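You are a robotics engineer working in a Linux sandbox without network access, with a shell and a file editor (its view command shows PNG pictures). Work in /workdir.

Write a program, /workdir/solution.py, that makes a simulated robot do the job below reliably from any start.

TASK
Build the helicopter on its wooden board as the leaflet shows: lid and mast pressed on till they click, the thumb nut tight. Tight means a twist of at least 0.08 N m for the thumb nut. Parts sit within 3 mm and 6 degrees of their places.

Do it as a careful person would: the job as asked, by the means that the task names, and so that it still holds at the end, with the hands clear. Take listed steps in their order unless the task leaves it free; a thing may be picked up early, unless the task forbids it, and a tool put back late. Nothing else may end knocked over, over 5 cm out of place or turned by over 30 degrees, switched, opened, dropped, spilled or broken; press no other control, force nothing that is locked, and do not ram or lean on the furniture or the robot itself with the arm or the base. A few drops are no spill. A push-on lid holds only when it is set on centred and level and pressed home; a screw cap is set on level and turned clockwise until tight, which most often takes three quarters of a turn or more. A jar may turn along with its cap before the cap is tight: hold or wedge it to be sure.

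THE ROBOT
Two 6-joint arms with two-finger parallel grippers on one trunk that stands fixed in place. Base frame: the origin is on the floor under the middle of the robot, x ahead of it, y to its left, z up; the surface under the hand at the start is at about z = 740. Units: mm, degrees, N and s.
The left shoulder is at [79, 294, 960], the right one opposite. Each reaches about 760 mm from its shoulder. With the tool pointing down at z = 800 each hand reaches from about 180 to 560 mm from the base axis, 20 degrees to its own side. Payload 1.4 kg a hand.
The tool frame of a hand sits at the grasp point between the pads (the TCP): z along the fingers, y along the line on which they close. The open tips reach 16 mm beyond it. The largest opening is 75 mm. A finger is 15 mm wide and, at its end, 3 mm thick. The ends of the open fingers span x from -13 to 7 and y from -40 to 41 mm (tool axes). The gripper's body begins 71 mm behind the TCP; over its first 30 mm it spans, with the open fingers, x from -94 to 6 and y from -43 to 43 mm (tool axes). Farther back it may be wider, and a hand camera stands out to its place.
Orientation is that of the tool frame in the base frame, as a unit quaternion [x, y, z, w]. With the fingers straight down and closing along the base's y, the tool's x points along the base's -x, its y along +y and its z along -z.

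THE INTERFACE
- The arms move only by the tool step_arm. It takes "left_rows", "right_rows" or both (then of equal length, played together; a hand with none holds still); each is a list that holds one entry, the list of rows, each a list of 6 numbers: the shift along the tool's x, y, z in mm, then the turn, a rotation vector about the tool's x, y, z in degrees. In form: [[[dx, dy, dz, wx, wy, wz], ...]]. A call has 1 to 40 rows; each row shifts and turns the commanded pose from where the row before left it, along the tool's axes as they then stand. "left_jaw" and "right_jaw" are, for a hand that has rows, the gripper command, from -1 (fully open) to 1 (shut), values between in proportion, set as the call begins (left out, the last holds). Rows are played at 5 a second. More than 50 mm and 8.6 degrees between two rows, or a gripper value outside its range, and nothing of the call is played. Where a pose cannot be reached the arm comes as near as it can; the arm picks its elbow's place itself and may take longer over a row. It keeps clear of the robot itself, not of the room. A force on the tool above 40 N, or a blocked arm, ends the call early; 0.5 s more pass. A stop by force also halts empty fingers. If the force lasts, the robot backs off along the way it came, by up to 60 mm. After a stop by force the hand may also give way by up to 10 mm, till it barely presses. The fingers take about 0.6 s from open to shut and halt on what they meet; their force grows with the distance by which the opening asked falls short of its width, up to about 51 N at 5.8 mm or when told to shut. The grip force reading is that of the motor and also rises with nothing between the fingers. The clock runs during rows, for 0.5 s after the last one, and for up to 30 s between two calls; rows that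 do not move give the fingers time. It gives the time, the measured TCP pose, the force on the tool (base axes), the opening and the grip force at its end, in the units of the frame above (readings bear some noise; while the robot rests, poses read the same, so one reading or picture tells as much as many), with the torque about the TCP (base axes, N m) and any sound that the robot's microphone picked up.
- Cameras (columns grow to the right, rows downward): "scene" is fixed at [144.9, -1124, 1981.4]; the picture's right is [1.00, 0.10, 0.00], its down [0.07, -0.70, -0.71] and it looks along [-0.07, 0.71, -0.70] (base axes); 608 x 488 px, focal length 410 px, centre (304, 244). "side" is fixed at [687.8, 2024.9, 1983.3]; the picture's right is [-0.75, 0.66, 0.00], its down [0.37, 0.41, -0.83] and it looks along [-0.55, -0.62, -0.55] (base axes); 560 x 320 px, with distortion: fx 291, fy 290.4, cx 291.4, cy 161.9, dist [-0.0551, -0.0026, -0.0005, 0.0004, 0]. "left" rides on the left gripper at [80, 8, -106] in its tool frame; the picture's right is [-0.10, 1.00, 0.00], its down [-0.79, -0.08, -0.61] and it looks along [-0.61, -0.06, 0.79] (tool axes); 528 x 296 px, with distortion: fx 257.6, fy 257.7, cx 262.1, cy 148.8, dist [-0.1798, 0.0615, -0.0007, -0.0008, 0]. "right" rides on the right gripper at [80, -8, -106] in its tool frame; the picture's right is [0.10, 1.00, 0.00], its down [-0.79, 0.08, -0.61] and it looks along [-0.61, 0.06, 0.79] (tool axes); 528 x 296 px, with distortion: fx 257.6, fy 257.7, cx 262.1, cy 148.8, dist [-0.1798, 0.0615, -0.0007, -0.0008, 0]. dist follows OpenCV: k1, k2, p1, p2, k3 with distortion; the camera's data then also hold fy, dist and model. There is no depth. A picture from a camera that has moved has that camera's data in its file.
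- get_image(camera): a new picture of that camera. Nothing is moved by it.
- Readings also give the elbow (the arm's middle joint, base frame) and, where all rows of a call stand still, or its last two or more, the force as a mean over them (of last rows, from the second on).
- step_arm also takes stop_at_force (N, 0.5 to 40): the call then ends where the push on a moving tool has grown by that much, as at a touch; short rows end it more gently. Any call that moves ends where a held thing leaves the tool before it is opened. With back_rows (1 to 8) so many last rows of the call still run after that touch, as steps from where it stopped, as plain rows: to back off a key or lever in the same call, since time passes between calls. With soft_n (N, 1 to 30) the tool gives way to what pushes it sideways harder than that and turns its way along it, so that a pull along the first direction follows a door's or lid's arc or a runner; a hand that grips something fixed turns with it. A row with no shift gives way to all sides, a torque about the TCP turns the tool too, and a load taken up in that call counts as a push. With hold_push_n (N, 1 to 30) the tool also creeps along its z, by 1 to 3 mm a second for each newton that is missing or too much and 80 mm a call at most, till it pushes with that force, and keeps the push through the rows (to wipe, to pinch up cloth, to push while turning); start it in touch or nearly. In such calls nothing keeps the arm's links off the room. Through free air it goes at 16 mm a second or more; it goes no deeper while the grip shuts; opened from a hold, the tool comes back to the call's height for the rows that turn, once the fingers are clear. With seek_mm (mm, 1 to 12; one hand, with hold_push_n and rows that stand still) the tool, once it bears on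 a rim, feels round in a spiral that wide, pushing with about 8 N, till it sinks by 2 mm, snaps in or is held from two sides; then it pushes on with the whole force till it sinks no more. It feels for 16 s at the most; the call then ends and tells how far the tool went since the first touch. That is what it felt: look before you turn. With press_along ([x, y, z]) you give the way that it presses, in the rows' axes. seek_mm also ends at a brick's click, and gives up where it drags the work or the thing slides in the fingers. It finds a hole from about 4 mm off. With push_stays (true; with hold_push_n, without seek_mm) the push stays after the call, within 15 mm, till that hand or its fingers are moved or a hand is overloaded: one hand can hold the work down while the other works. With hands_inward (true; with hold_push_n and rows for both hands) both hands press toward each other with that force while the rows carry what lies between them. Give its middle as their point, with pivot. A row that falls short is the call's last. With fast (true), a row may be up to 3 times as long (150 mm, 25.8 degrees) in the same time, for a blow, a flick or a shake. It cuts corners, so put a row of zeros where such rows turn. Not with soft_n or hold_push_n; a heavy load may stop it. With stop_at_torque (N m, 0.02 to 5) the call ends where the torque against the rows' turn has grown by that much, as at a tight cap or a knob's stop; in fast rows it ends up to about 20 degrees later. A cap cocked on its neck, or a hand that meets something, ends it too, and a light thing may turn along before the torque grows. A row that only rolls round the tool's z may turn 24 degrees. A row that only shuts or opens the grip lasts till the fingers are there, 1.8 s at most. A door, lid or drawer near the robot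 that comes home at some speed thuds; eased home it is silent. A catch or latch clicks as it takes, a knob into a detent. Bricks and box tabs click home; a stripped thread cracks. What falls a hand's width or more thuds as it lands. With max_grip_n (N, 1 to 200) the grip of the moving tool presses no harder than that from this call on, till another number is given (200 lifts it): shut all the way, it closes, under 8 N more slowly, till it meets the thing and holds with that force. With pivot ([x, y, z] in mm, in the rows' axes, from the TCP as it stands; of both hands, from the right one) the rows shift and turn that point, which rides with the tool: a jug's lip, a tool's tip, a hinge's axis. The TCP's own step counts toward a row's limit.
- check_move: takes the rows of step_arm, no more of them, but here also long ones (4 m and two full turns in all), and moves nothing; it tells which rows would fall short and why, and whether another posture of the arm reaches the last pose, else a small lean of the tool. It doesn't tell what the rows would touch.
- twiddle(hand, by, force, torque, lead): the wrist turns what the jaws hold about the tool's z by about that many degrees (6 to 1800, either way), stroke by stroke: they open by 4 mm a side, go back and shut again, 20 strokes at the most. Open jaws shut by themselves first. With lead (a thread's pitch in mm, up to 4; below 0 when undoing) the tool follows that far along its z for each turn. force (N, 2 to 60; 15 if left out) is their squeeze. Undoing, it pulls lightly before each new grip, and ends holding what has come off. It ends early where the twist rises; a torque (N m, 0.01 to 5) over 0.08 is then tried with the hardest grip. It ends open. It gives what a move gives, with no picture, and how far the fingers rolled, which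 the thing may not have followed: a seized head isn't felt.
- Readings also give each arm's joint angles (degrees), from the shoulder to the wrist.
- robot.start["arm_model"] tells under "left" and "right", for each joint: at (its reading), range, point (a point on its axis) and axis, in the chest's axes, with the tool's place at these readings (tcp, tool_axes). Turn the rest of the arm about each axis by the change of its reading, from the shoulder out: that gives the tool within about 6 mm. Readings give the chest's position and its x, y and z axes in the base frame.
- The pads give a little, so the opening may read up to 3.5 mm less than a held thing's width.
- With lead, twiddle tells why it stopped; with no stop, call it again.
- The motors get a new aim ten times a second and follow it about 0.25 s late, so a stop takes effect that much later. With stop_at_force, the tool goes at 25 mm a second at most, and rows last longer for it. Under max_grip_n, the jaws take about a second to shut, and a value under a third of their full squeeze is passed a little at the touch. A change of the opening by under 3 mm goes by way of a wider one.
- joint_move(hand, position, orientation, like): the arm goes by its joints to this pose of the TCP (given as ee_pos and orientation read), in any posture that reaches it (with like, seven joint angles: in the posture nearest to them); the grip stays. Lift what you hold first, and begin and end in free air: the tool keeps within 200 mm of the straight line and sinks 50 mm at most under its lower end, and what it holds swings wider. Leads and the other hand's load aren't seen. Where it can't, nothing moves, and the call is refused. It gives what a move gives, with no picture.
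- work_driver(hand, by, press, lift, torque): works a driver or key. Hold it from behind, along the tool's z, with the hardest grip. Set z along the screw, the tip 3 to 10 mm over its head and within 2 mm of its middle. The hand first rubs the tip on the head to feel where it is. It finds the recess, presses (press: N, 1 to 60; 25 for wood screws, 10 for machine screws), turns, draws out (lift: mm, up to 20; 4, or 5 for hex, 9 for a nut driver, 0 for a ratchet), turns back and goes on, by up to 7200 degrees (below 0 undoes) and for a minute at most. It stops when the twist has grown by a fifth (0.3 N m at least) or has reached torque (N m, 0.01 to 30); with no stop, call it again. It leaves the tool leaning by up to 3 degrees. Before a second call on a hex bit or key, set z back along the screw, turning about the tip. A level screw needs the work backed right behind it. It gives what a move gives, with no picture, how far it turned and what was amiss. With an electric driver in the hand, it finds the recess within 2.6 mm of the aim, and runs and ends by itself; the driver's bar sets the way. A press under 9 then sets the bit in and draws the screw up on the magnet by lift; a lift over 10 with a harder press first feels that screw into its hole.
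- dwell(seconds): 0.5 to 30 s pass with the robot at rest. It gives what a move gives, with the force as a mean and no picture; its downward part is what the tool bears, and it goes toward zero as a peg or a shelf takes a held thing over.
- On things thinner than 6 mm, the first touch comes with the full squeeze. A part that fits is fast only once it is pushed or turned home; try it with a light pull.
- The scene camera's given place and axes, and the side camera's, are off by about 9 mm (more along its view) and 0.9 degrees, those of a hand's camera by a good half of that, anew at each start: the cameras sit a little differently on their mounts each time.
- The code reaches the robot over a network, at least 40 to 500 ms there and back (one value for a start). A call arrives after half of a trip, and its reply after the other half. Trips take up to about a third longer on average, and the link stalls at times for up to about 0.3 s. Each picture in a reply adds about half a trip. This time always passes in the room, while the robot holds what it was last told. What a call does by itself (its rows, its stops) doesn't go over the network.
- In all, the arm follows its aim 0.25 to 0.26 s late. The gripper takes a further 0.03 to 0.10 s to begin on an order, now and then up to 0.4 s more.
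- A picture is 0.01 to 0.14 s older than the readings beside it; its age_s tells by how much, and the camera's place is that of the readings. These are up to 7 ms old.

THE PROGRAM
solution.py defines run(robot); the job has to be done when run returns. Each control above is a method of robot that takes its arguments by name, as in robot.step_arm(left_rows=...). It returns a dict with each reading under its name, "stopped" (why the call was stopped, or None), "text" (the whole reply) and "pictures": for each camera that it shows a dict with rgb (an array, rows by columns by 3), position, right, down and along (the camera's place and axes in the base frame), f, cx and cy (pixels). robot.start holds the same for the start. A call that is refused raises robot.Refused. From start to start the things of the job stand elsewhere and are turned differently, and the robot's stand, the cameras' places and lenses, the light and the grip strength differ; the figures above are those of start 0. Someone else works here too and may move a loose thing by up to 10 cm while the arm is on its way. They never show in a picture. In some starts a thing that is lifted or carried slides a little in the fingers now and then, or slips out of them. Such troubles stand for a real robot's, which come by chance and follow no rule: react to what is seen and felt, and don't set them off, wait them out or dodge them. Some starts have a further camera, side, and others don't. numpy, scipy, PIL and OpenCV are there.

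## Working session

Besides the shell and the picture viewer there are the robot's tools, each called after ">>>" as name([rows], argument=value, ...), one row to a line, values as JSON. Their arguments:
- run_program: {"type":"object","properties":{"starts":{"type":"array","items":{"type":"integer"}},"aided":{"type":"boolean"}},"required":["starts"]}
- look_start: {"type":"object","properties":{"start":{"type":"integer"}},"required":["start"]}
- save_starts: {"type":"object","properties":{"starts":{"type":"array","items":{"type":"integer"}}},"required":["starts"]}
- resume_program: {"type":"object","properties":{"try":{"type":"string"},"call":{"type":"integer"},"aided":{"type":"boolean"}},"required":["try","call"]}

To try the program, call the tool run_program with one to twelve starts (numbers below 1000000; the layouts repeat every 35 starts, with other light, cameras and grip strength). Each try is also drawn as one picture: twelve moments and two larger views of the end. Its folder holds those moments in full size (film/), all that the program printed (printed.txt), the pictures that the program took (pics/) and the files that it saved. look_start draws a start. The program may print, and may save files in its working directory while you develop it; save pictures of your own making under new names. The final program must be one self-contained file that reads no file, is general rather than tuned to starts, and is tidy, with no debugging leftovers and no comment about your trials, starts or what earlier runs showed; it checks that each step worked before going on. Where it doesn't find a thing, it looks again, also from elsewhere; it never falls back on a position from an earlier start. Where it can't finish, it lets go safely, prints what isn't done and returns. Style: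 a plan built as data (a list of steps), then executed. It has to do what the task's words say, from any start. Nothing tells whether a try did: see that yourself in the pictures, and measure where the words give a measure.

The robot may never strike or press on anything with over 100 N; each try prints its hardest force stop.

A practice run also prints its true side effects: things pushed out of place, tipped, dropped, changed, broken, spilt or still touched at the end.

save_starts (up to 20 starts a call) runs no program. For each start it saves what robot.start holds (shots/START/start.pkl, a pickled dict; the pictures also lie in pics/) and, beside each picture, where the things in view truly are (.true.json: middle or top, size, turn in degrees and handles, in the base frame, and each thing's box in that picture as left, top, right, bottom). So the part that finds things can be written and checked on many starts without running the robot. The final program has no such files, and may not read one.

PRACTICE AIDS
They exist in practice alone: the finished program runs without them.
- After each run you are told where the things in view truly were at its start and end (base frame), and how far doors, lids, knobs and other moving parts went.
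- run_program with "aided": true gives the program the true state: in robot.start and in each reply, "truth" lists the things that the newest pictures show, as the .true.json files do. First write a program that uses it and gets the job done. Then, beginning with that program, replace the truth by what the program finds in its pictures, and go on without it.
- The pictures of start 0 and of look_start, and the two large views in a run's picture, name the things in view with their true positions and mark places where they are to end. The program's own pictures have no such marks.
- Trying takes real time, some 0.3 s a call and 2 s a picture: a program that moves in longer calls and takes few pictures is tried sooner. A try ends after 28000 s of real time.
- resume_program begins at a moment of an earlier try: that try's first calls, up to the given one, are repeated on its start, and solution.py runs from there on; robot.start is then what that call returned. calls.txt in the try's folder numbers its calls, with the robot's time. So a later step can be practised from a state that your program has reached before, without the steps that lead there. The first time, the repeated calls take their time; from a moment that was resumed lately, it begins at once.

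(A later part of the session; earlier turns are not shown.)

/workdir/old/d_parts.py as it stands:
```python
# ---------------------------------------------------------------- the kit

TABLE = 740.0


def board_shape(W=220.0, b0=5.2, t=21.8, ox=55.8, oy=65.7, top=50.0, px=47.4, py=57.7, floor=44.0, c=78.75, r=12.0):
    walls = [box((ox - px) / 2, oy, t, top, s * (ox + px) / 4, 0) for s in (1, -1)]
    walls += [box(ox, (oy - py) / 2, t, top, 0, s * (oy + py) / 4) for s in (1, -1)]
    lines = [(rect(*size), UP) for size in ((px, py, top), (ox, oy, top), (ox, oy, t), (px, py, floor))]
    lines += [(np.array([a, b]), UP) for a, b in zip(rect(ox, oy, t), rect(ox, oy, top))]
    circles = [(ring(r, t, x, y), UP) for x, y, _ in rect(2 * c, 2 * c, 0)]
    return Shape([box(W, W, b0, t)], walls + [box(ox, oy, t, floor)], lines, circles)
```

View /workdir/tmp/m.png

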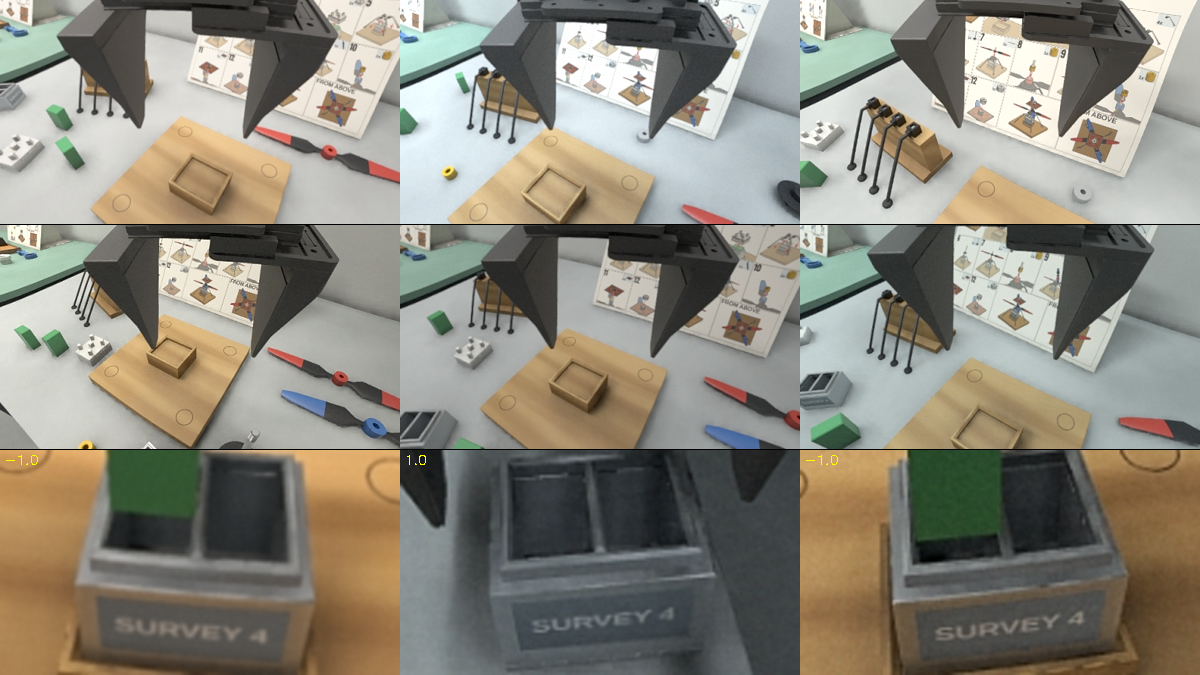

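```bash
cd /workdir; wc -l src/*.py tools/*.py; cat src/a_geom.py src/b_shape.py
```

```text
   102 src/a_geom.py
   143 src/b_shape.py
   186 src/c_vision.py
   174 src/d_parts.py
    88 src/e_kin.py
   164 src/f_world.py
   147 src/g_arm.py
   168 src/h_bench.py
   220 src/i_route.py
   114 src/j_find.py
   286 src/k_skills.py
    50 src/l_main.py
    50 tools/base.py
    11 tools/build.py
    27 tools/dev.py
     9 tools/ed.py
    68 tools/fake.py
    95 tools/hook.py
    17 tools/lay.py
    39 tools/log.py
    28 tools/mklay.py
    17 tools/mont.py
    45 tools/shapefit.py
     9 tools/trace.py
  2257 total
import collections
import copy
import functools
import itertools

import cv2
import numpy as np
from scipy.sparse.csgraph import dijkstra
from scipy.spatial import ConvexHull
from scipy.spatial.transform import Rotation

# ---------------------------------------------------------------- geometry

DOWN = np.diag([-1.0, 1.0, -1.0])
X, Y, UP = np.eye(3)
TABLE = 740.0


def turn(vec):
    """Rotation matrix of a rotation vector in degrees."""
    return cv2.Rodrigues(np.radians(np.asarray(vec, float)))[0]


def turn_of(R):
    """Rotation vector in degrees of a rotation matrix."""
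    return np.degrees(Rotation.from_matrix(R[:3, :3]).as_rotvec())


def pose(p=(0, 0, 0), R=None):
    T = np.eye(4)
    T[:3, 3] = p
    if R is not None:
        T[:3, :3] = R
    return T


def flat(x, y, z, yaw=0.0):
    return pose((x, y, z), turn((0, 0, yaw)))


def inv(T):
    return pose(-T[:3, :3].T @ T[:3, 3], T[:3, :3].T)


def apply(T, P):
    return np.asarray(P, float) @ T[:3, :3].T + T[:3, 3]


def step_of(d):
    """Pose of a shift and a turn, six numbers in mm and degrees."""
    return pose(d[:3], turn(d[3:]))


def gap(A, B):
    """The six numbers that lead from pose A to pose B, in A's axes."""
    D = inv(A) @ B
    return np.r_[D[:3, 3], turn_of(D)]


def carry(T):
    """Turns a small step of a frame into that of the frame which rides on it at T."""
    back = T[:3, :3].T
    return np.block([[back, back @ np.radians(np.cross(np.eye(3), T[:3, 3])).T], [np.zeros((3, 3)), back]])


def shifted(T, d):
    return pose(T[:3, 3] + d, T[:3, :3])


def raised(T, height):
    return shifted(T, height * UP)


def backed(T, distance):
    return shifted(T, -distance * T[:3, 2])


def blend(A, B, s):
    return pose(A[:3, 3] + s * (B[:3, 3] - A[:3, 3]), A[:3, :3] @ turn(s * gap(A, B)[3:]))


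def yaw_of(T):
    return np.degrees(np.arctan2(T[1, 0] - T[0, 1], T[0, 0] + T[1, 1]))


def tilt_of(T):
    return np.degrees(np.arccos(np.clip(T[2, 2], -1, 1)))


def wrap(angle, period=360.0):
    return (angle + period / 2) % period - period / 2


def unit(v):
    v = np.asarray(v, float)
    return v / np.maximum(np.linalg.norm(v, axis=-1, keepdims=True), 1e-12)


def norm(v):
    return float(np.linalg.norm(v))


# ---------------------------------------------------------------- shapes


def rect(w, d, z, x=0.0, y=0.0):
    return np.array([(x + a * w / 2, y + b * d / 2, z) for a, b in ((1, 1), (-1, 1), (-1, -1), (1, -1))])


def ring(r, z, x=0.0, y=0.0, n=24):
    a = np.arange(n) * 2 * np.pi / n
    r = r * (1 + 3.3 / n ** 2)
    return np.c_[x + r * np.cos(a), y + r * np.sin(a), np.full(n, float(z))]


def box(w, d, z0, z1, x=0.0, y=0.0):
    return np.vstack([rect(w, d, z0, x, y), rect(w, d, z1, x, y)])


def drum(r, z0, z1, x=0.0, y=0.0, n=24):
    return np.vstack([ring(r, z0, x, y, n), ring(r, z1, x, y, n)])


def rod(r, a, b, n=16):
    a, b = np.array(a, float), np.array(b, float)
    z = unit(b - a)
    x = unit(np.cross((0.0, 1.0, 0.0), z))
    return apply(pose(a, np.c_[x, np.cross(z, x), z]), drum(r, 0, norm(b - a), n=n))


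def ball(r, middle):
    return middle + 1.06 * r * unit([d for d in itertools.product((-1, 0, 1), repeat=3) if any(d)])


def sliced(line, spacing):
    """Evenly spread points along the line between two points."""
    a, b = line
    count = max(1, round(norm(b - a) / spacing))
    return a + np.outer((np.arange(count) + 0.5) / count, b - a)


class Solid:
    """A convex piece: its planes, and its edges with the two faces that meet there."""

    def __init__(self, points):
        points = np.array(points, float)
        hull = ConvexHull(points)
        self.points = points[hull.vertices]
        self.planes = hull.equations[np.unique(hull.equations.round(4) + 0.0, axis=0, return_index=True)[1]]
        self.low, self.high = points.min(0), points.max(0)
        self.middle = (self.low + self.high) / 2
        self.radius = np.linalg.norm(self.points - self.middle, axis=1).max()
        normals, self.edges = hull.equations[:, :3], []
        for i, (corners, others) in enumerate(zip(hull.simplices, hull.neighbors)):
            for k, j in enumerate(others):
                if j > i and normals[i] @ normals[j] < 0.9999:
                    self.edges.append((points[np.delete(corners, k)], normals[i], normals[j]))

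    def distance(self, P, reach):
        """About how far the nearest of the points lies from this piece; below zero inside."""
        outside = np.maximum(self.low - P, P - self.high).max(1)
        near = outside < reach
        if not near.any():
            return reach
        return np.maximum((P[near] @ self.planes[:, :3].T + self.planes[:, 3]).max(1), outside[near]).min()

    def hides(self, eye, P, grow):
        """Which of the points lie behind this piece, as seen from the eye."""
        D = P - eye
        near = passes(eye, D, self.middle, self.radius + 2 * max(grow, 0))
        if near.any():
            rate = D[near] @ self.planes[:, :3].T
            rate[np.abs(rate) < 1e-9] = 1e-9
            t = (grow - self.planes[:, 3] - self.planes[:, :3] @ eye) / rate
            near[near] = np.where(rate < 0, t, 0).max(1, initial=0) < np.where(rate > 0, t, 1).min(1, initial=1)
        return near


def passes(eye, D, middle, radius):
    """Which of the lines of sight pass through a ball."""
    along = np.clip(D @ (middle - eye) / (D * D).sum(1), 0, 1)
    return np.linalg.norm(eye + along[:, None] * D - middle, axis=1) < radius


class Shape:
    """Convex pieces whose edges show in pictures, plain ones whose edges don't, further outlines, and drawn lines."""

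    def __init__(self, solids, plain=(), outlines=(), drawn=(), spacing=1.5, skin=3.0):
        self.solids = [Solid(s) for s in solids]
        edges = [(*e, 0) for s in self.solids for e in s.edges]
        self.solids += [Solid(s) for s in plain]
        for thin, lines in enumerate((outlines, drawn)):
            for line, facing in lines:
                pieces = zip(line, np.roll(line, -1, 0)) if len(line) > 2 else [line]
                edges += [(piece, facing, facing, thin) for piece in pieces]
        rows = [np.zeros((0, 14))]
        for (a, b), m, n, thin in edges:
            P = sliced((a, b), spacing)
            rows.append(np.c_[P, np.tile(np.r_[unit(b - a), m, n, norm(b - a) / len(P), thin], (len(P), 1))])
        rows = np.vstack(rows)
        self.P, self.tangent, self.face_a, self.face_b = (rows[:, k:k + 3] for k in (0, 3, 6, 9))
        self.length, self.thin = rows[:, 12], rows[:, 13] > 0
        bend = (self.face_a * self.face_b).sum(1)
        self.sharp = (bend < 0.85) | (bend > 0.9999)
        self.corners = np.vstack([s.points for s in self.solids])
        P = np.vstack([self.corners] + [sliced(e[0], skin) for s in self.solids for e in s.edges])
        self.skin = P[np.unique(P // skin, axis=0, return_index=True)[1]]
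        self.low, self.high = P.min(0), P.max(0)
        self.middle = (self.low + self.high) / 2
        self.radius = np.linalg.norm(P - self.middle, axis=1).max()

    def distance(self, P, reach):
        P = P[np.maximum(self.low - P, P - self.high).max(1) < reach]
        return min(reach, *(s.distance(P, reach) for s in self.solids)) if len(P) else reach

    def hides(self, eye, P, grow):
        out = np.zeros(len(P), bool)
        if passes(eye, P - eye, self.middle, self.radius + 5).any():
            for solid in self.solids:
                out |= solid.hides(eye, P, grow)
        return out


def balls(bodies):
    """The middles and radii of balls round bodies."""
    middles = np.einsum("nij,nj->ni", np.array([T for _, T in bodies])[:, :3], [(*shape.middle, 1) for shape, _ in bodies])
    return middles, np.array([shape.radius for shape, _ in bodies])


def clearance(bodies, others, reach=20.0):
    """The least distance, up to the reach, between two lists of (shape, pose)."""
    if not (bodies and others):
        return reach
    (m, r), (n, s) = balls(bodies), balls(others)
    for i, j in np.argwhere(np.linalg.norm(m[:, None] - n, axis=2) < r[:, None] + s + reach):
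        (a, A), (b, B) = bodies[i], others[j]
        D = inv(B) @ A
        P = apply(D, a.skin)
        if max((P.min(0) - b.high).max(), (b.low - P.max(0)).max()) < reach:
            reach = max(min(b.distance(P, reach), a.distance(apply(inv(D), b.skin), reach)), -1)
            if reach < 0:
                break
    return reach
```

```bash
cd /workdir; cat src/c_vision.py
```

```text
# ---------------------------------------------------------------- vision


class View:
    """A picture with its camera's lens and pose."""

    def __init__(self, picture, T):
        self.T = T
        self.rgb = np.asarray(picture["rgb"], np.float32)
        self.size = np.array(self.rgb.shape[1::-1])
        self.f = np.array([picture["f"], picture.get("fy", picture["f"])])
        self.centre = np.array([picture["cx"], picture["cy"]]) - 0.5
        self.dist = np.array(picture.get("dist", np.zeros(5)), float)
        smooth = cv2.GaussianBlur(np.sqrt(self.rgb + 12) * 22, (0, 0), 0.6)
        self.slope = [cv2.Sobel(smooth, cv2.CV_32F, *d, scale=1 / 8) for d in ((1, 0), (0, 1))]
        self.grain = max(0.5, float(np.percentile(np.linalg.norm(self.slope[0], axis=2), 30)))
        self.maps = {}

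    def pixels(self, C):
        """Pixels of points in the camera's frame."""
        x, y = np.moveaxis(C[..., :2] / np.maximum(C[..., 2:], 1e-3), -1, 0)
        k1, k2, p1, p2, k3 = self.dist
        r = x * x + y * y
        s = np.minimum(r, 2.2)
        k = 1 + s * (k1 + s * (k2 + s * k3))
        u = x * k + 2 * p1 * x * y + p2 * (s + 2 * x * x)
        v = y * k + 2 * p2 * x * y + p1 * (s + 2 * y * y)
        return np.where((r < 4)[..., None], np.stack([u, v], -1) * self.f + self.centre, -1e4)

    def project(self, P):
        return self.pixels(apply(inv(self.T), P))

    def inside(self, uv, margin=2.0):
        return ((uv > margin) & (uv < self.size - 1 - margin)).all(-1)

    def rays(self, uv):
        K = np.array([[self.f[0], 0, self.centre[0]], [0, self.f[1], self.centre[1]], [0, 0, 1]])
        stop = (cv2.TERM_CRITERIA_COUNT, 20, 0)
        xy = cv2.undistortPointsIter(np.reshape(uv, (-1, 1, 2)).astype(float), K, self.dist, None, None, stop)[:, 0]
        return unit(np.c_[xy, np.ones(len(xy))]) @ self.T[:3, :3].T

    def on_plane(self, uv, z):
        D = self.rays(uv)
        return self.T[:3, 3] + D * ((z - self.T[2, 3]) / np.minimum(D[:, 2], -1e-3))[:, None]

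    def hidden(self, P, screens):
        """Which of the points lie behind any of the screens, each a shape, its pose and a margin round it."""
        out = np.zeros(len(P), bool)
        for shape, T, grow in screens:
            back = inv(T)
            out |= shape.hides(apply(back, self.T[:3, 3]), apply(back, P), grow)
        return out

    def edge_map(self, reach):
        """For eight directions, how clearly an edge runs within that many pixels of each pixel."""
        if reach not in self.maps:
            if reach == 0:
                layers = []
                for a in np.arange(8) * np.pi / 8:
                    across = np.linalg.norm(self.slope[0] * np.cos(a) + self.slope[1] * np.sin(a), axis=2)
                    along = np.linalg.norm(self.slope[1] * np.cos(a) - self.slope[0] * np.sin(a), axis=2)
                    kernel = cv2.warpAffine(np.pad(np.ones((5, 1), np.float32), ((1, 1), (3, 3))),
                                            cv2.getRotationMatrix2D((3, 3), -np.degrees(a), 1), (7, 7))
                    m = np.maximum(cv2.filter2D(across - along, -1, kernel / kernel.sum()) - 0.5 * self.grain, 0)
                    peak = m / np.maximum(cv2.dilate(m, np.ones((3, 3))), 1e-3)
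                    layers.append(m / (m + 3 * self.grain) * peak ** 2)
            else:
                disc = cv2.getStructuringElement(cv2.MORPH_ELLIPSE, (2 * reach + 1,) * 2)
                layers = [cv2.GaussianBlur(cv2.dilate(m, disc), (0, 0), 0.6 * reach) for m in self.edge_map(0)]
            self.maps[reach] = np.array(layers, np.float32)
        return self.maps[reach]


class Edges:
    """The points on a shape's edges that a view shows, and how they move with the shape."""

    def __init__(self, view, shape, T, screens=(), most=400, margin=2.0):
        to_camera = inv(view.T) @ T
        sight = unit(inv(to_camera)[:3, 3] - shape.P)
        a, b = (shape.face_a * sight).sum(1), (shape.face_b * sight).sum(1)
        index = np.flatnonzero((a * b < 0) | (shape.sharp & (np.maximum(a, b) > 0.05)))
        index = index[view.inside(view.pixels(apply(to_camera, shape.P[index])), margin)]
        C = apply(to_camera, shape.P[index])
        run = (view.pixels(C + 0.1 * shape.tangent[index] @ to_camera[:3, :3].T) - view.pixels(C)) / 0.1
        covered = np.cumsum(np.linalg.norm(run, axis=1) * shape.length[index])
        keep = np.diff(covered // max(1.5, covered.max(initial=0) / most), prepend=-1) > 0
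        keep[keep] = ~view.hidden(apply(T, shape.P[index[keep]]), [(shape, T, -0.15), *screens])
        self.view, self.P, self.thin = view, shape.P[index[keep]], shape.thin[index[keep]]
        self.normal = unit(run[keep])[:, ::-1] * (1, -1)
        self.put(T)

    def put(self, T):
        """Works out the pixels for a pose of the shape, and their change with a step in its own axes."""
        to_camera = inv(self.view.T) @ T
        C = apply(to_camera, self.P)
        self.uv = self.view.pixels(C)
        moved = np.stack([self.view.pixels(C + 0.01 * e) - self.uv for e in to_camera[:3, :3].T], -1) / 0.01
        self.slope = np.concatenate([moved, np.radians(np.cross(self.P[:, None], moved))], -1)

    def scores(self, uv, reach):
        """Mean edge strength at the points, for a stack of places that they may have."""
        layer = np.round(np.arctan2(self.normal[:, 1], self.normal[:, 0]) * 8 / np.pi).astype(int) % 8
        u, v = np.moveaxis(np.clip(uv + 0.5, 0, self.view.size - 1).astype(np.int32), -1, 0)
        return self.view.edge_map(reach)[layer, v, u].mean(-1)

    def measure(self, reach):
        """Finds the three clearest edges across each point; keeps where they lie and how clear they are."""
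        s = np.arange(-reach - 1.5, reach + 1.6, 0.5)
        tangent = self.normal[:, ::-1] * (1, -1)
        at = (self.uv[:, None, None] + s[None, :, None, None] * self.normal[:, None, None]
              + np.array([-1.2, 0, 1.2])[None, None, :, None] * tangent[:, None, None]).astype(np.float32)
        at = at.reshape(len(self.P), -1, 2)
        gx, gy = (cv2.remap(g, at, None, cv2.INTER_CUBIC).reshape(len(self.P), len(s), 3, 3).mean(2) for g in self.view.slope)
        nx, ny = self.normal[:, 0, None, None], self.normal[:, 1, None, None]
        across = gx * nx + gy * ny
        groove = np.maximum(across[:, 4:] - across[:, :-4], 0).sum(2) * 0.4
        m = np.where(self.thin[:, None], groove, np.linalg.norm(across[:, 2:-2], axis=2))
        along, s = np.linalg.norm(gy * nx - gx * ny, axis=2)[:, 2:-2], s[2:-2]
        left, mid, right = m[:, :-2], m[:, 1:-1], m[:, 2:]
        clear = np.maximum(mid - along[:, 1:-1] - 0.7 * self.view.grain, 0) * ((mid > left) & (mid >= right))
        offset = s[1:-1] + 0.25 * (right - left) / np.maximum(2 * mid - left - right, 1e-6)
        best = np.argsort(-clear / (1 + (s[1:-1] / reach) ** 2), axis=1)[:, :3]
        clear = np.take_along_axis(clear, best, 1)
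        self.clear = clear / (clear + 3 * self.view.grain)
        self.found = (self.uv * self.normal).sum(1)[:, None] + np.clip(np.take_along_axis(offset, best, 1), -reach, reach)

    def residuals(self, width):
        r = self.found - (self.uv * self.normal).sum(1)[:, None]
        w = self.clear / (1 + (r / width) ** 2) ** 2
        pick = np.arange(len(r)), w.argmax(1)
        return r[pick], w[pick]


def search(view, shape, T, doubt, screens=()):
    """The pose within the doubt (a covariance) at which the shape's edges fit the picture best."""
    edges = Edges(view, shape, T, screens, most=160, margin=-5)
    if len(edges.P) < 6:
        return T
    values, vectors = np.linalg.eigh(doubt)
    root = vectors * np.sqrt(np.maximum(values, 0))
    J = edges.slope @ root
    across = np.einsum("ni,nij->nj", edges.normal, J)
    pixels = across.T @ across / len(J)
    volume = np.sqrt(np.linalg.det(np.eye(6) + pixels / 1.5))
    if volume < 1.5:
        return T
    rng = np.random.default_rng(0)
    Z = np.vstack([np.zeros(6), 1.3 * rng.normal(size=(int(np.clip(40 * volume, 300, 12000)), 6))])
    for reach, keep in ((3, 60), (2, 30), (1, 12), (1, 4), (0, 1))[2 if volume < 12 else 0:]:
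        uv = edges.uv.astype(np.float32) + (Z @ J.reshape(-1, 6).T).astype(np.float32).reshape(len(Z), -1, 2)
        Z = Z[np.argsort(0.004 * (Z * Z).sum(1) - edges.scores(uv, reach))[:keep]]
        if keep > 1:
            scatter = np.linalg.cholesky(np.linalg.inv(4 * np.eye(6) + pixels / (0.55 * reach) ** 2))
            Z = np.vstack([Z, np.repeat(Z, 720 // keep, 0) + rng.normal(size=(720 // keep * keep, 6)) @ scatter.T])
    return T @ step_of(root @ Z[0])


class Fit:
    """Where a picture puts a shape, how well it matches there, and what that tells about the expected pose."""

    def __init__(self, view, shape, expected, doubt, screens=(), start=None):
        self.T = search(view, shape, expected, doubt, screens) if start is None else start
        self.info, self.pull, self.match, self.seen = np.zeros((6, 6)), np.zeros(6), 0.0, 0
        for reach in (2.5, 2.0, 1.5):
            edges = Edges(view, shape, self.T, screens)
            if len(edges.P) < 6:
                return
            edges.measure(reach)
            for width in np.linspace(0.7 * reach, 0.45 * reach, 3):
                r, w = edges.residuals(width)
                w = 3.0 * w * min(1, 14 / max(w.sum(), 1))
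                J = np.einsum("ni,nij->nj", edges.normal, edges.slope)
                self.info = J.T @ (J * w[:, None])
                self.pull = J.T @ (w * r) + self.info @ gap(expected, self.T)
                step = doubt @ np.linalg.solve(np.eye(6) + self.info @ doubt, self.pull)
                self.T = expected @ step_of(step)
                edges.put(self.T)
        self.match, self.seen = edges.residuals(1.0)[1].mean(), len(edges.P)
        self.surprise = step @ np.linalg.solve(doubt + 1e-6 * np.eye(6), step)
        # An outline may be drawn a little wide or narrow, so its size tells little about its distance.
        sight = np.r_[edges.P.mean(0) - (inv(self.T) @ view.T)[:3, 3], 0, 0, 0]
        along = self.info @ sight
        share = along / (sight @ along + edges.uv.var(0).sum())
        self.info, self.pull = self.info - np.outer(share, along), self.pull - share * (sight @ self.pull)
```

```bash
cd /workdir; cat src/d_parts.py
```

```text
# ---------------------------------------------------------------- the gripper

# Slices of a finger: tool z, x of its far edge, y of its inner and of its outer face. Its near face is at x = 5.5.
FINGER = [(16.4, -5.2, 0.0, 2.5), (2.5, -20.8, 0.5, 5.1), (-9.8, -30.8, 1.05, 7.4), (-27.5, -45.0, 1.7, 14.9),
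          (-39.5, -55.0, 2.1, 20.0), (-51.5, -80.0, 2.4, 24.7), (-58.0, -86.0, 3.1, 24.7)]
PAD = np.array([0.0, 0.0, 10.0])
WIDEST = 75.0
PICK_SLACK, RELEASE_SLACK = 14.0, 7.0  # how much wider than a thing the jaws open
HOUSING = Shape([], [box(110, 96, -90, -64, -44), drum(36, -170, -90, -44, n=10), box(50, 50, -135, -85, -80),
                     apply(pose((86, 0, -114), turn((0, -38, 0))), box(28, 52, -14, 14)), rod(9, (-14, 0, -131), (80, 0, -116), n=6)], skin=9.0)


@functools.lru_cache(None)
def jaws(opening):
    solids, lines = [box(92, opening + 50, -72, -58, -40.5)], []
    for side in (1, -1):
        slices = [np.array([(x, side * (y + opening / 2), z) for x, y in ((5.5, inner), (5.5, outer), (far, outer), (far, inner))])
                  for z, far, inner, outer in FINGER]
        solids += [np.vstack(slices[:3]), np.vstack(slices[2:5]), np.vstack(slices[4:])]
        for a, b in zip(slices[:5], slices[1:]):
            lines += [(np.array([a[1], b[1]]), X), (np.array([a[3], b[3]]), -side * Y)]
        lines += [(slices[0][:2], X), (slices[0][[0, 3]], -side * Y)]
    return Shape([], solids, lines[:], spacing=0.8, skin=4.0)


def gripper(T, opening):
    return [(jaws(round(opening)), T), (HOUSING, T)]


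# ---------------------------------------------------------------- the kit

BOARD_TOP, CRADLE_FLOOR = 20.0, 42.0
PEG_RADIUS = 22.7


def board_shape():
    t, top, outer, pocket = BOARD_TOP, 49.4, (56.7, 66.6), (46.0, 56.3)
    lines = [(rect(*size, z), UP) for size, z in ((pocket, top), (outer, top), (outer, t), (pocket, CRADLE_FLOOR))]
    lines += [(np.array(line), UP) for line in zip(rect(*outer, t), rect(*outer, top))]
    circles = [(ring(12, t, x, y), UP) for x, y, _ in rect(158.5, 158.5, 0)]
    return Shape([box(220, 220, 4, t)], walls(outer, pocket, t, top) + [box(*outer, t, CRADLE_FLOOR)], lines, circles, skin=6.0)


def walls(outer, inner, z0, z1):
    (a, b), (c, d) = outer, inner
    return ([box((a - c) / 2, b, z0, z1, s * (a + c) / 4) for s in (1, -1)]
            + [box(a, (b - d) / 2, z0, z1, 0, s * (b + d) / 4) for s in (1, -1)])


def fuselage_shape(shoulder=38.0, top=43.5, a=50.0, b=40.0, c=44.8, d=34.5, t=2.4, divider=43.0):
    lines = [(rect(a, b, top), UP), (rect(c, d, top), UP), (rect(a, b, shoulder), UP)]
    lines += [(np.array([(x, -d / 2, divider), (x, d / 2, divider)]), UP) for x in (t / 2, -t / 2)]
    return Shape([box(56, 46, 0, shoulder)], walls((a, b), (c, d), shoulder, top) + [box(t, d, shoulder, divider)], lines)


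def lid_shape(top=21.7, side=6.7, radius=PEG_RADIUS, peg=34.5, middle_side=7.9, middle=33.4):
    pegs = [apply(flat(0, 0, 0, 45 + 90 * k), box(side, side, top, peg, radius)) for k in range(4)]
    return Shape([box(56, 46, 0.6, top), box(middle_side, middle_side, top, middle)] + pegs)


def leg_shape(side=14.0, hole=7.2, neck_w=8.0, neck_x=13.0, z0=87.2, z1=95.7, r=2.7, knee_x=24.8, knee_z=91.3,
              ankle_x=88.5, ankle_z=5.0, foot_x=89.0, foot_r=7.8, foot_z=3.5):
    knee = (knee_x, 0, knee_z)
    return Shape([box(side, side, 82, 98), box(neck_x - side / 2, neck_w, z0, z1, (neck_x + side / 2) / 2),
                  drum(foot_r, 0, foot_z, foot_x, n=16), rod(r, (neck_x, 0, knee_z), knee), rod(r, knee, (ankle_x, 0, ankle_z))],
                 [], [(rect(hole, hole, 98), UP), (rect(hole, hole, 82), -UP)])


def holder_shape(base=13.3):
    return Shape([box(30, 160, base, 82, -3.4), box(68.5, 160, 0, base, -4.2)],
                 [box(6.5, 6.5, 82, 94, 0, y) for y in HOLDER_PEGS], skin=5.0)


def mast_shape(side=20.2, z0=16.0, z1=18.3, boss=13.5, z2=31.7, r=3.95, top=123.7):
    return Shape([box(side, side, 0, z0), drum(29, z0, z1, n=32), drum(boss, z1, z2), drum(r, z2, top, n=12)])


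def ring_shape(r, height, hole):
    return Shape([drum(r, 0.3, height - 0.4)], [], [(ring(hole, height - 0.4), UP), (ring(hole, 0.3), -UP)])


def panel_shape(t=3.2, r=12.0, hole=4.35, cells=83.2):
    return Shape([box(90, 90, 0, t), drum(r, t, 16)], [], [(ring(hole, 16), UP), (rect(cells, cells, t), UP)])


def rotor_shape(pitch, r=12.2, hole=4.1, z=8.0, w0=3.0, x1=23.0, w1=4.5, x2=41.0, w2=16.5, x3=75.0, w3=14.5, w4=5.5):
    chords = [np.array([(x, w, z + pitch * w), (x, -w, z - pitch * w)]) for x, w in ((r, w0), (x1, w1), (x2, w2), (x3, w3), (150, w4))]
    blades, lines = [], [(ring(hole, 16), UP), (ring(hole, 0), -UP)]
    for half in (chords, [c * (-1, -1, 1) for c in chords]):
        for a, b in zip(half, half[1:]):
            blades.append(np.vstack([a, b, a - 0.2 * UP, b - 0.2 * UP]))
            lines += [(np.array(line), side * UP) for line in zip(a, b) for side in (1, -1)]
        lines += [(chord, side * UP) for chord in half[3:] for side in (1, -1)]
    return Shape([drum(r, 0, 16)], blades, lines)


def sites(point, width, headings, cost=0.0, axis=UP):
    """Places for the pads: their middle, the line on which they close, the width there, a cost, and the axis if it is round there."""
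    across = unit(np.cross(Y, axis))
    return [(np.array(point, float), turn(h * axis) @ across, width, cost, axis * (len(headings) > 1)) for h in headings]


def leaflet_shape():
    sheet = np.array([(0, 210, 2), (0, -210, 2), (130, -210, 269), (130, 210, 269)], float)
    return Shape([], [np.vstack([rect(190, 440, 0, 80), rect(30, 440, 280, 130)])], [(sheet, unit((-2, 0, 1)))], skin=20.0)


def dots(xs, ys, z):
    return np.array([(x, y, z) for x in xs for y in ys], float)


class Kind:
    """A sort of part: its shape, its colours, the turn after which it looks the same (0: round), and its grasps.
    The points of its first colour lie in a ring. Grasps for carrying are not firm enough for fitting."""

    def __init__(self, shape, marks, period, grips=(), carrying=(), stands=True, socket=0.0):
        self.shape, self.marks, self.period, self.stands, self.socket = shape, marks, period, stands, socket
        top = np.flatnonzero(shape.sharp & (np.maximum(shape.face_a[:, 2], shape.face_b[:, 2]) > 0.4))
        top = top[~shape.hides(1e4 * UP, shape.P[top], -0.15) | (len(marks) == 0)]
        self.probes = np.random.default_rng(0).permutation(top)[:48]  # edge points that show from above
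        rows = []
        for number, (point, closing, width, cost, axis) in enumerate([*grips, *carrying]):
            first = unit(np.cross(closing, np.cross(closing, UP + 1e-3 * X)))
            for side, angle in itertools.product((1, -1), np.arange(0, 360, 4)):
                z = turn(angle * closing) @ first
                R = np.c_[np.cross(side * closing, z), side * closing, z]
                rows.append((pose(point - R @ PAD, R), width, cost, axis @ R, number < len(grips)))
        if rows:
            self.grasps, self.width, self.cost, self.spindle, self.firm = map(np.array, zip(*rows))

    @functools.lru_cache(None)
    def grasp_room(self, g):
        """No cost if nothing but the pads touches the part in a grasp, else an endless one."""
        body, grasp, width = [(self.shape, np.eye(4))], self.grasps[g], self.width[g]
        clear = (clearance(gripper(grasp, width + 4), body, 2) > 1
                 and all(clearance(gripper(backed(grasp, d), width + PICK_SLACK), body, 4) > 3 for d in (0, 12, 28)))
        return 0.0 if clear else np.inf

    def twins(self, T):
        """The poses in which the part looks as it does at T."""
        return [T @ flat(0, 0, 0, yaw) for yaw in range(0, 360, self.period or 15)]


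def rod_sites():
    knee, down = np.array([24.8, 0, 91.3]), unit((63.7, 0, -86.3))
    around = range(0, 180, 15)
    return sum((sites(knee + s * down, 5.4, around, 1.5 + s / 40, down) for s in (12, 30, 55, 80)), [])


AROUND = range(0, 180, 12)
HOLDER_PEGS = (-57.75, -19.25, 19.25, 57.75)
ROTOR_SITES = sites((0, 0, 10.5), 24, range(54, 127, 12)) + sites((0, 0, 19), 24, range(-48, 49, 12), 2.0)
KINDS = {
    "board": Kind(board_shape(), [("wood", ring(70, 20, n=8)), ("wood", rect(190, 190, 20))], 180),
    "holder": Kind(holder_shape(), [("wood", ring(5, 76, n=4)), ("wood", dots((-10, 4), (-72, -38, 38, 72), 80))], 360),
    "leaflet": Kind(leaflet_shape(), [], 360),
    "fuselage": Kind(fuselage_shape(), [("dim", ring(11, 42, n=8)), ("pale", ring(46, 0, n=8))], 180,
                     sites((0, 0, 22), 46, [90]) + sites((0, 0, 22), 56, [0], 0.4)),
    "cell": Kind(Shape([box(19, 32, 0, 50)]), [("green", ring(5, 48, n=4)), ("green", box(13, 26, 4, 47))], 180,
                 sites((0, 0, 41), 32, [90]) + sites((0, 0, 41), 19, [0])),
    "lid": Kind(lid_shape(), [("light", ring(14, 22, n=8)), ("pale", ring(46, 0, n=8))], 180,
                sites((0, 0, 12), 46, [90]) + sites((0, 0, 12), 56, [0], 0.4)),
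    "leg": Kind(leg_shape(), [], 360, sites((0, 0, 92.5), 14, [90]), rod_sites(), stands=False, socket=82.0),
    "mast": Kind(mast_shape(), [("dark", ring(22, 18, n=8)), ("pale", ring(45, 0, n=8))], 90, sites((0, 0, 78), 8, AROUND)),
    **{f"{colour} rotor": Kind(rotor_shape(pitch), [(colour, ring(8, 15, n=6)), (colour, dots((-135, -90, 90, 135), [0], 8)),
                                                    ("dark", dots((-55, 55), [0], 8))], 180, ROTOR_SITES)
       for colour, pitch in (("red", 0.2), ("blue", -0.2))},
    "spacer": Kind(ring_shape(10, 16, 4.2), [("yellow", ring(7, 15, n=6))], 0, sites((0, 0, 10.5), 20, AROUND)),
    "panel": Kind(panel_shape(), [("orange", ring(30, 3, n=8)), ("dark", ring(6, 15, n=4))], 90, sites((0, 0, 15), 24, AROUND)),
    "nut": Kind(ring_shape(13.7, 14, 4.3), [("light", ring(9, 14, n=6)), ("dim", dots([0], [0], 13)), ("pale", ring(24, 0, n=8))], 0,
                sites((0, 0, 10.5), 28, AROUND), sites((0, 0, 14), 28, AROUND, 1.5)),
}
```

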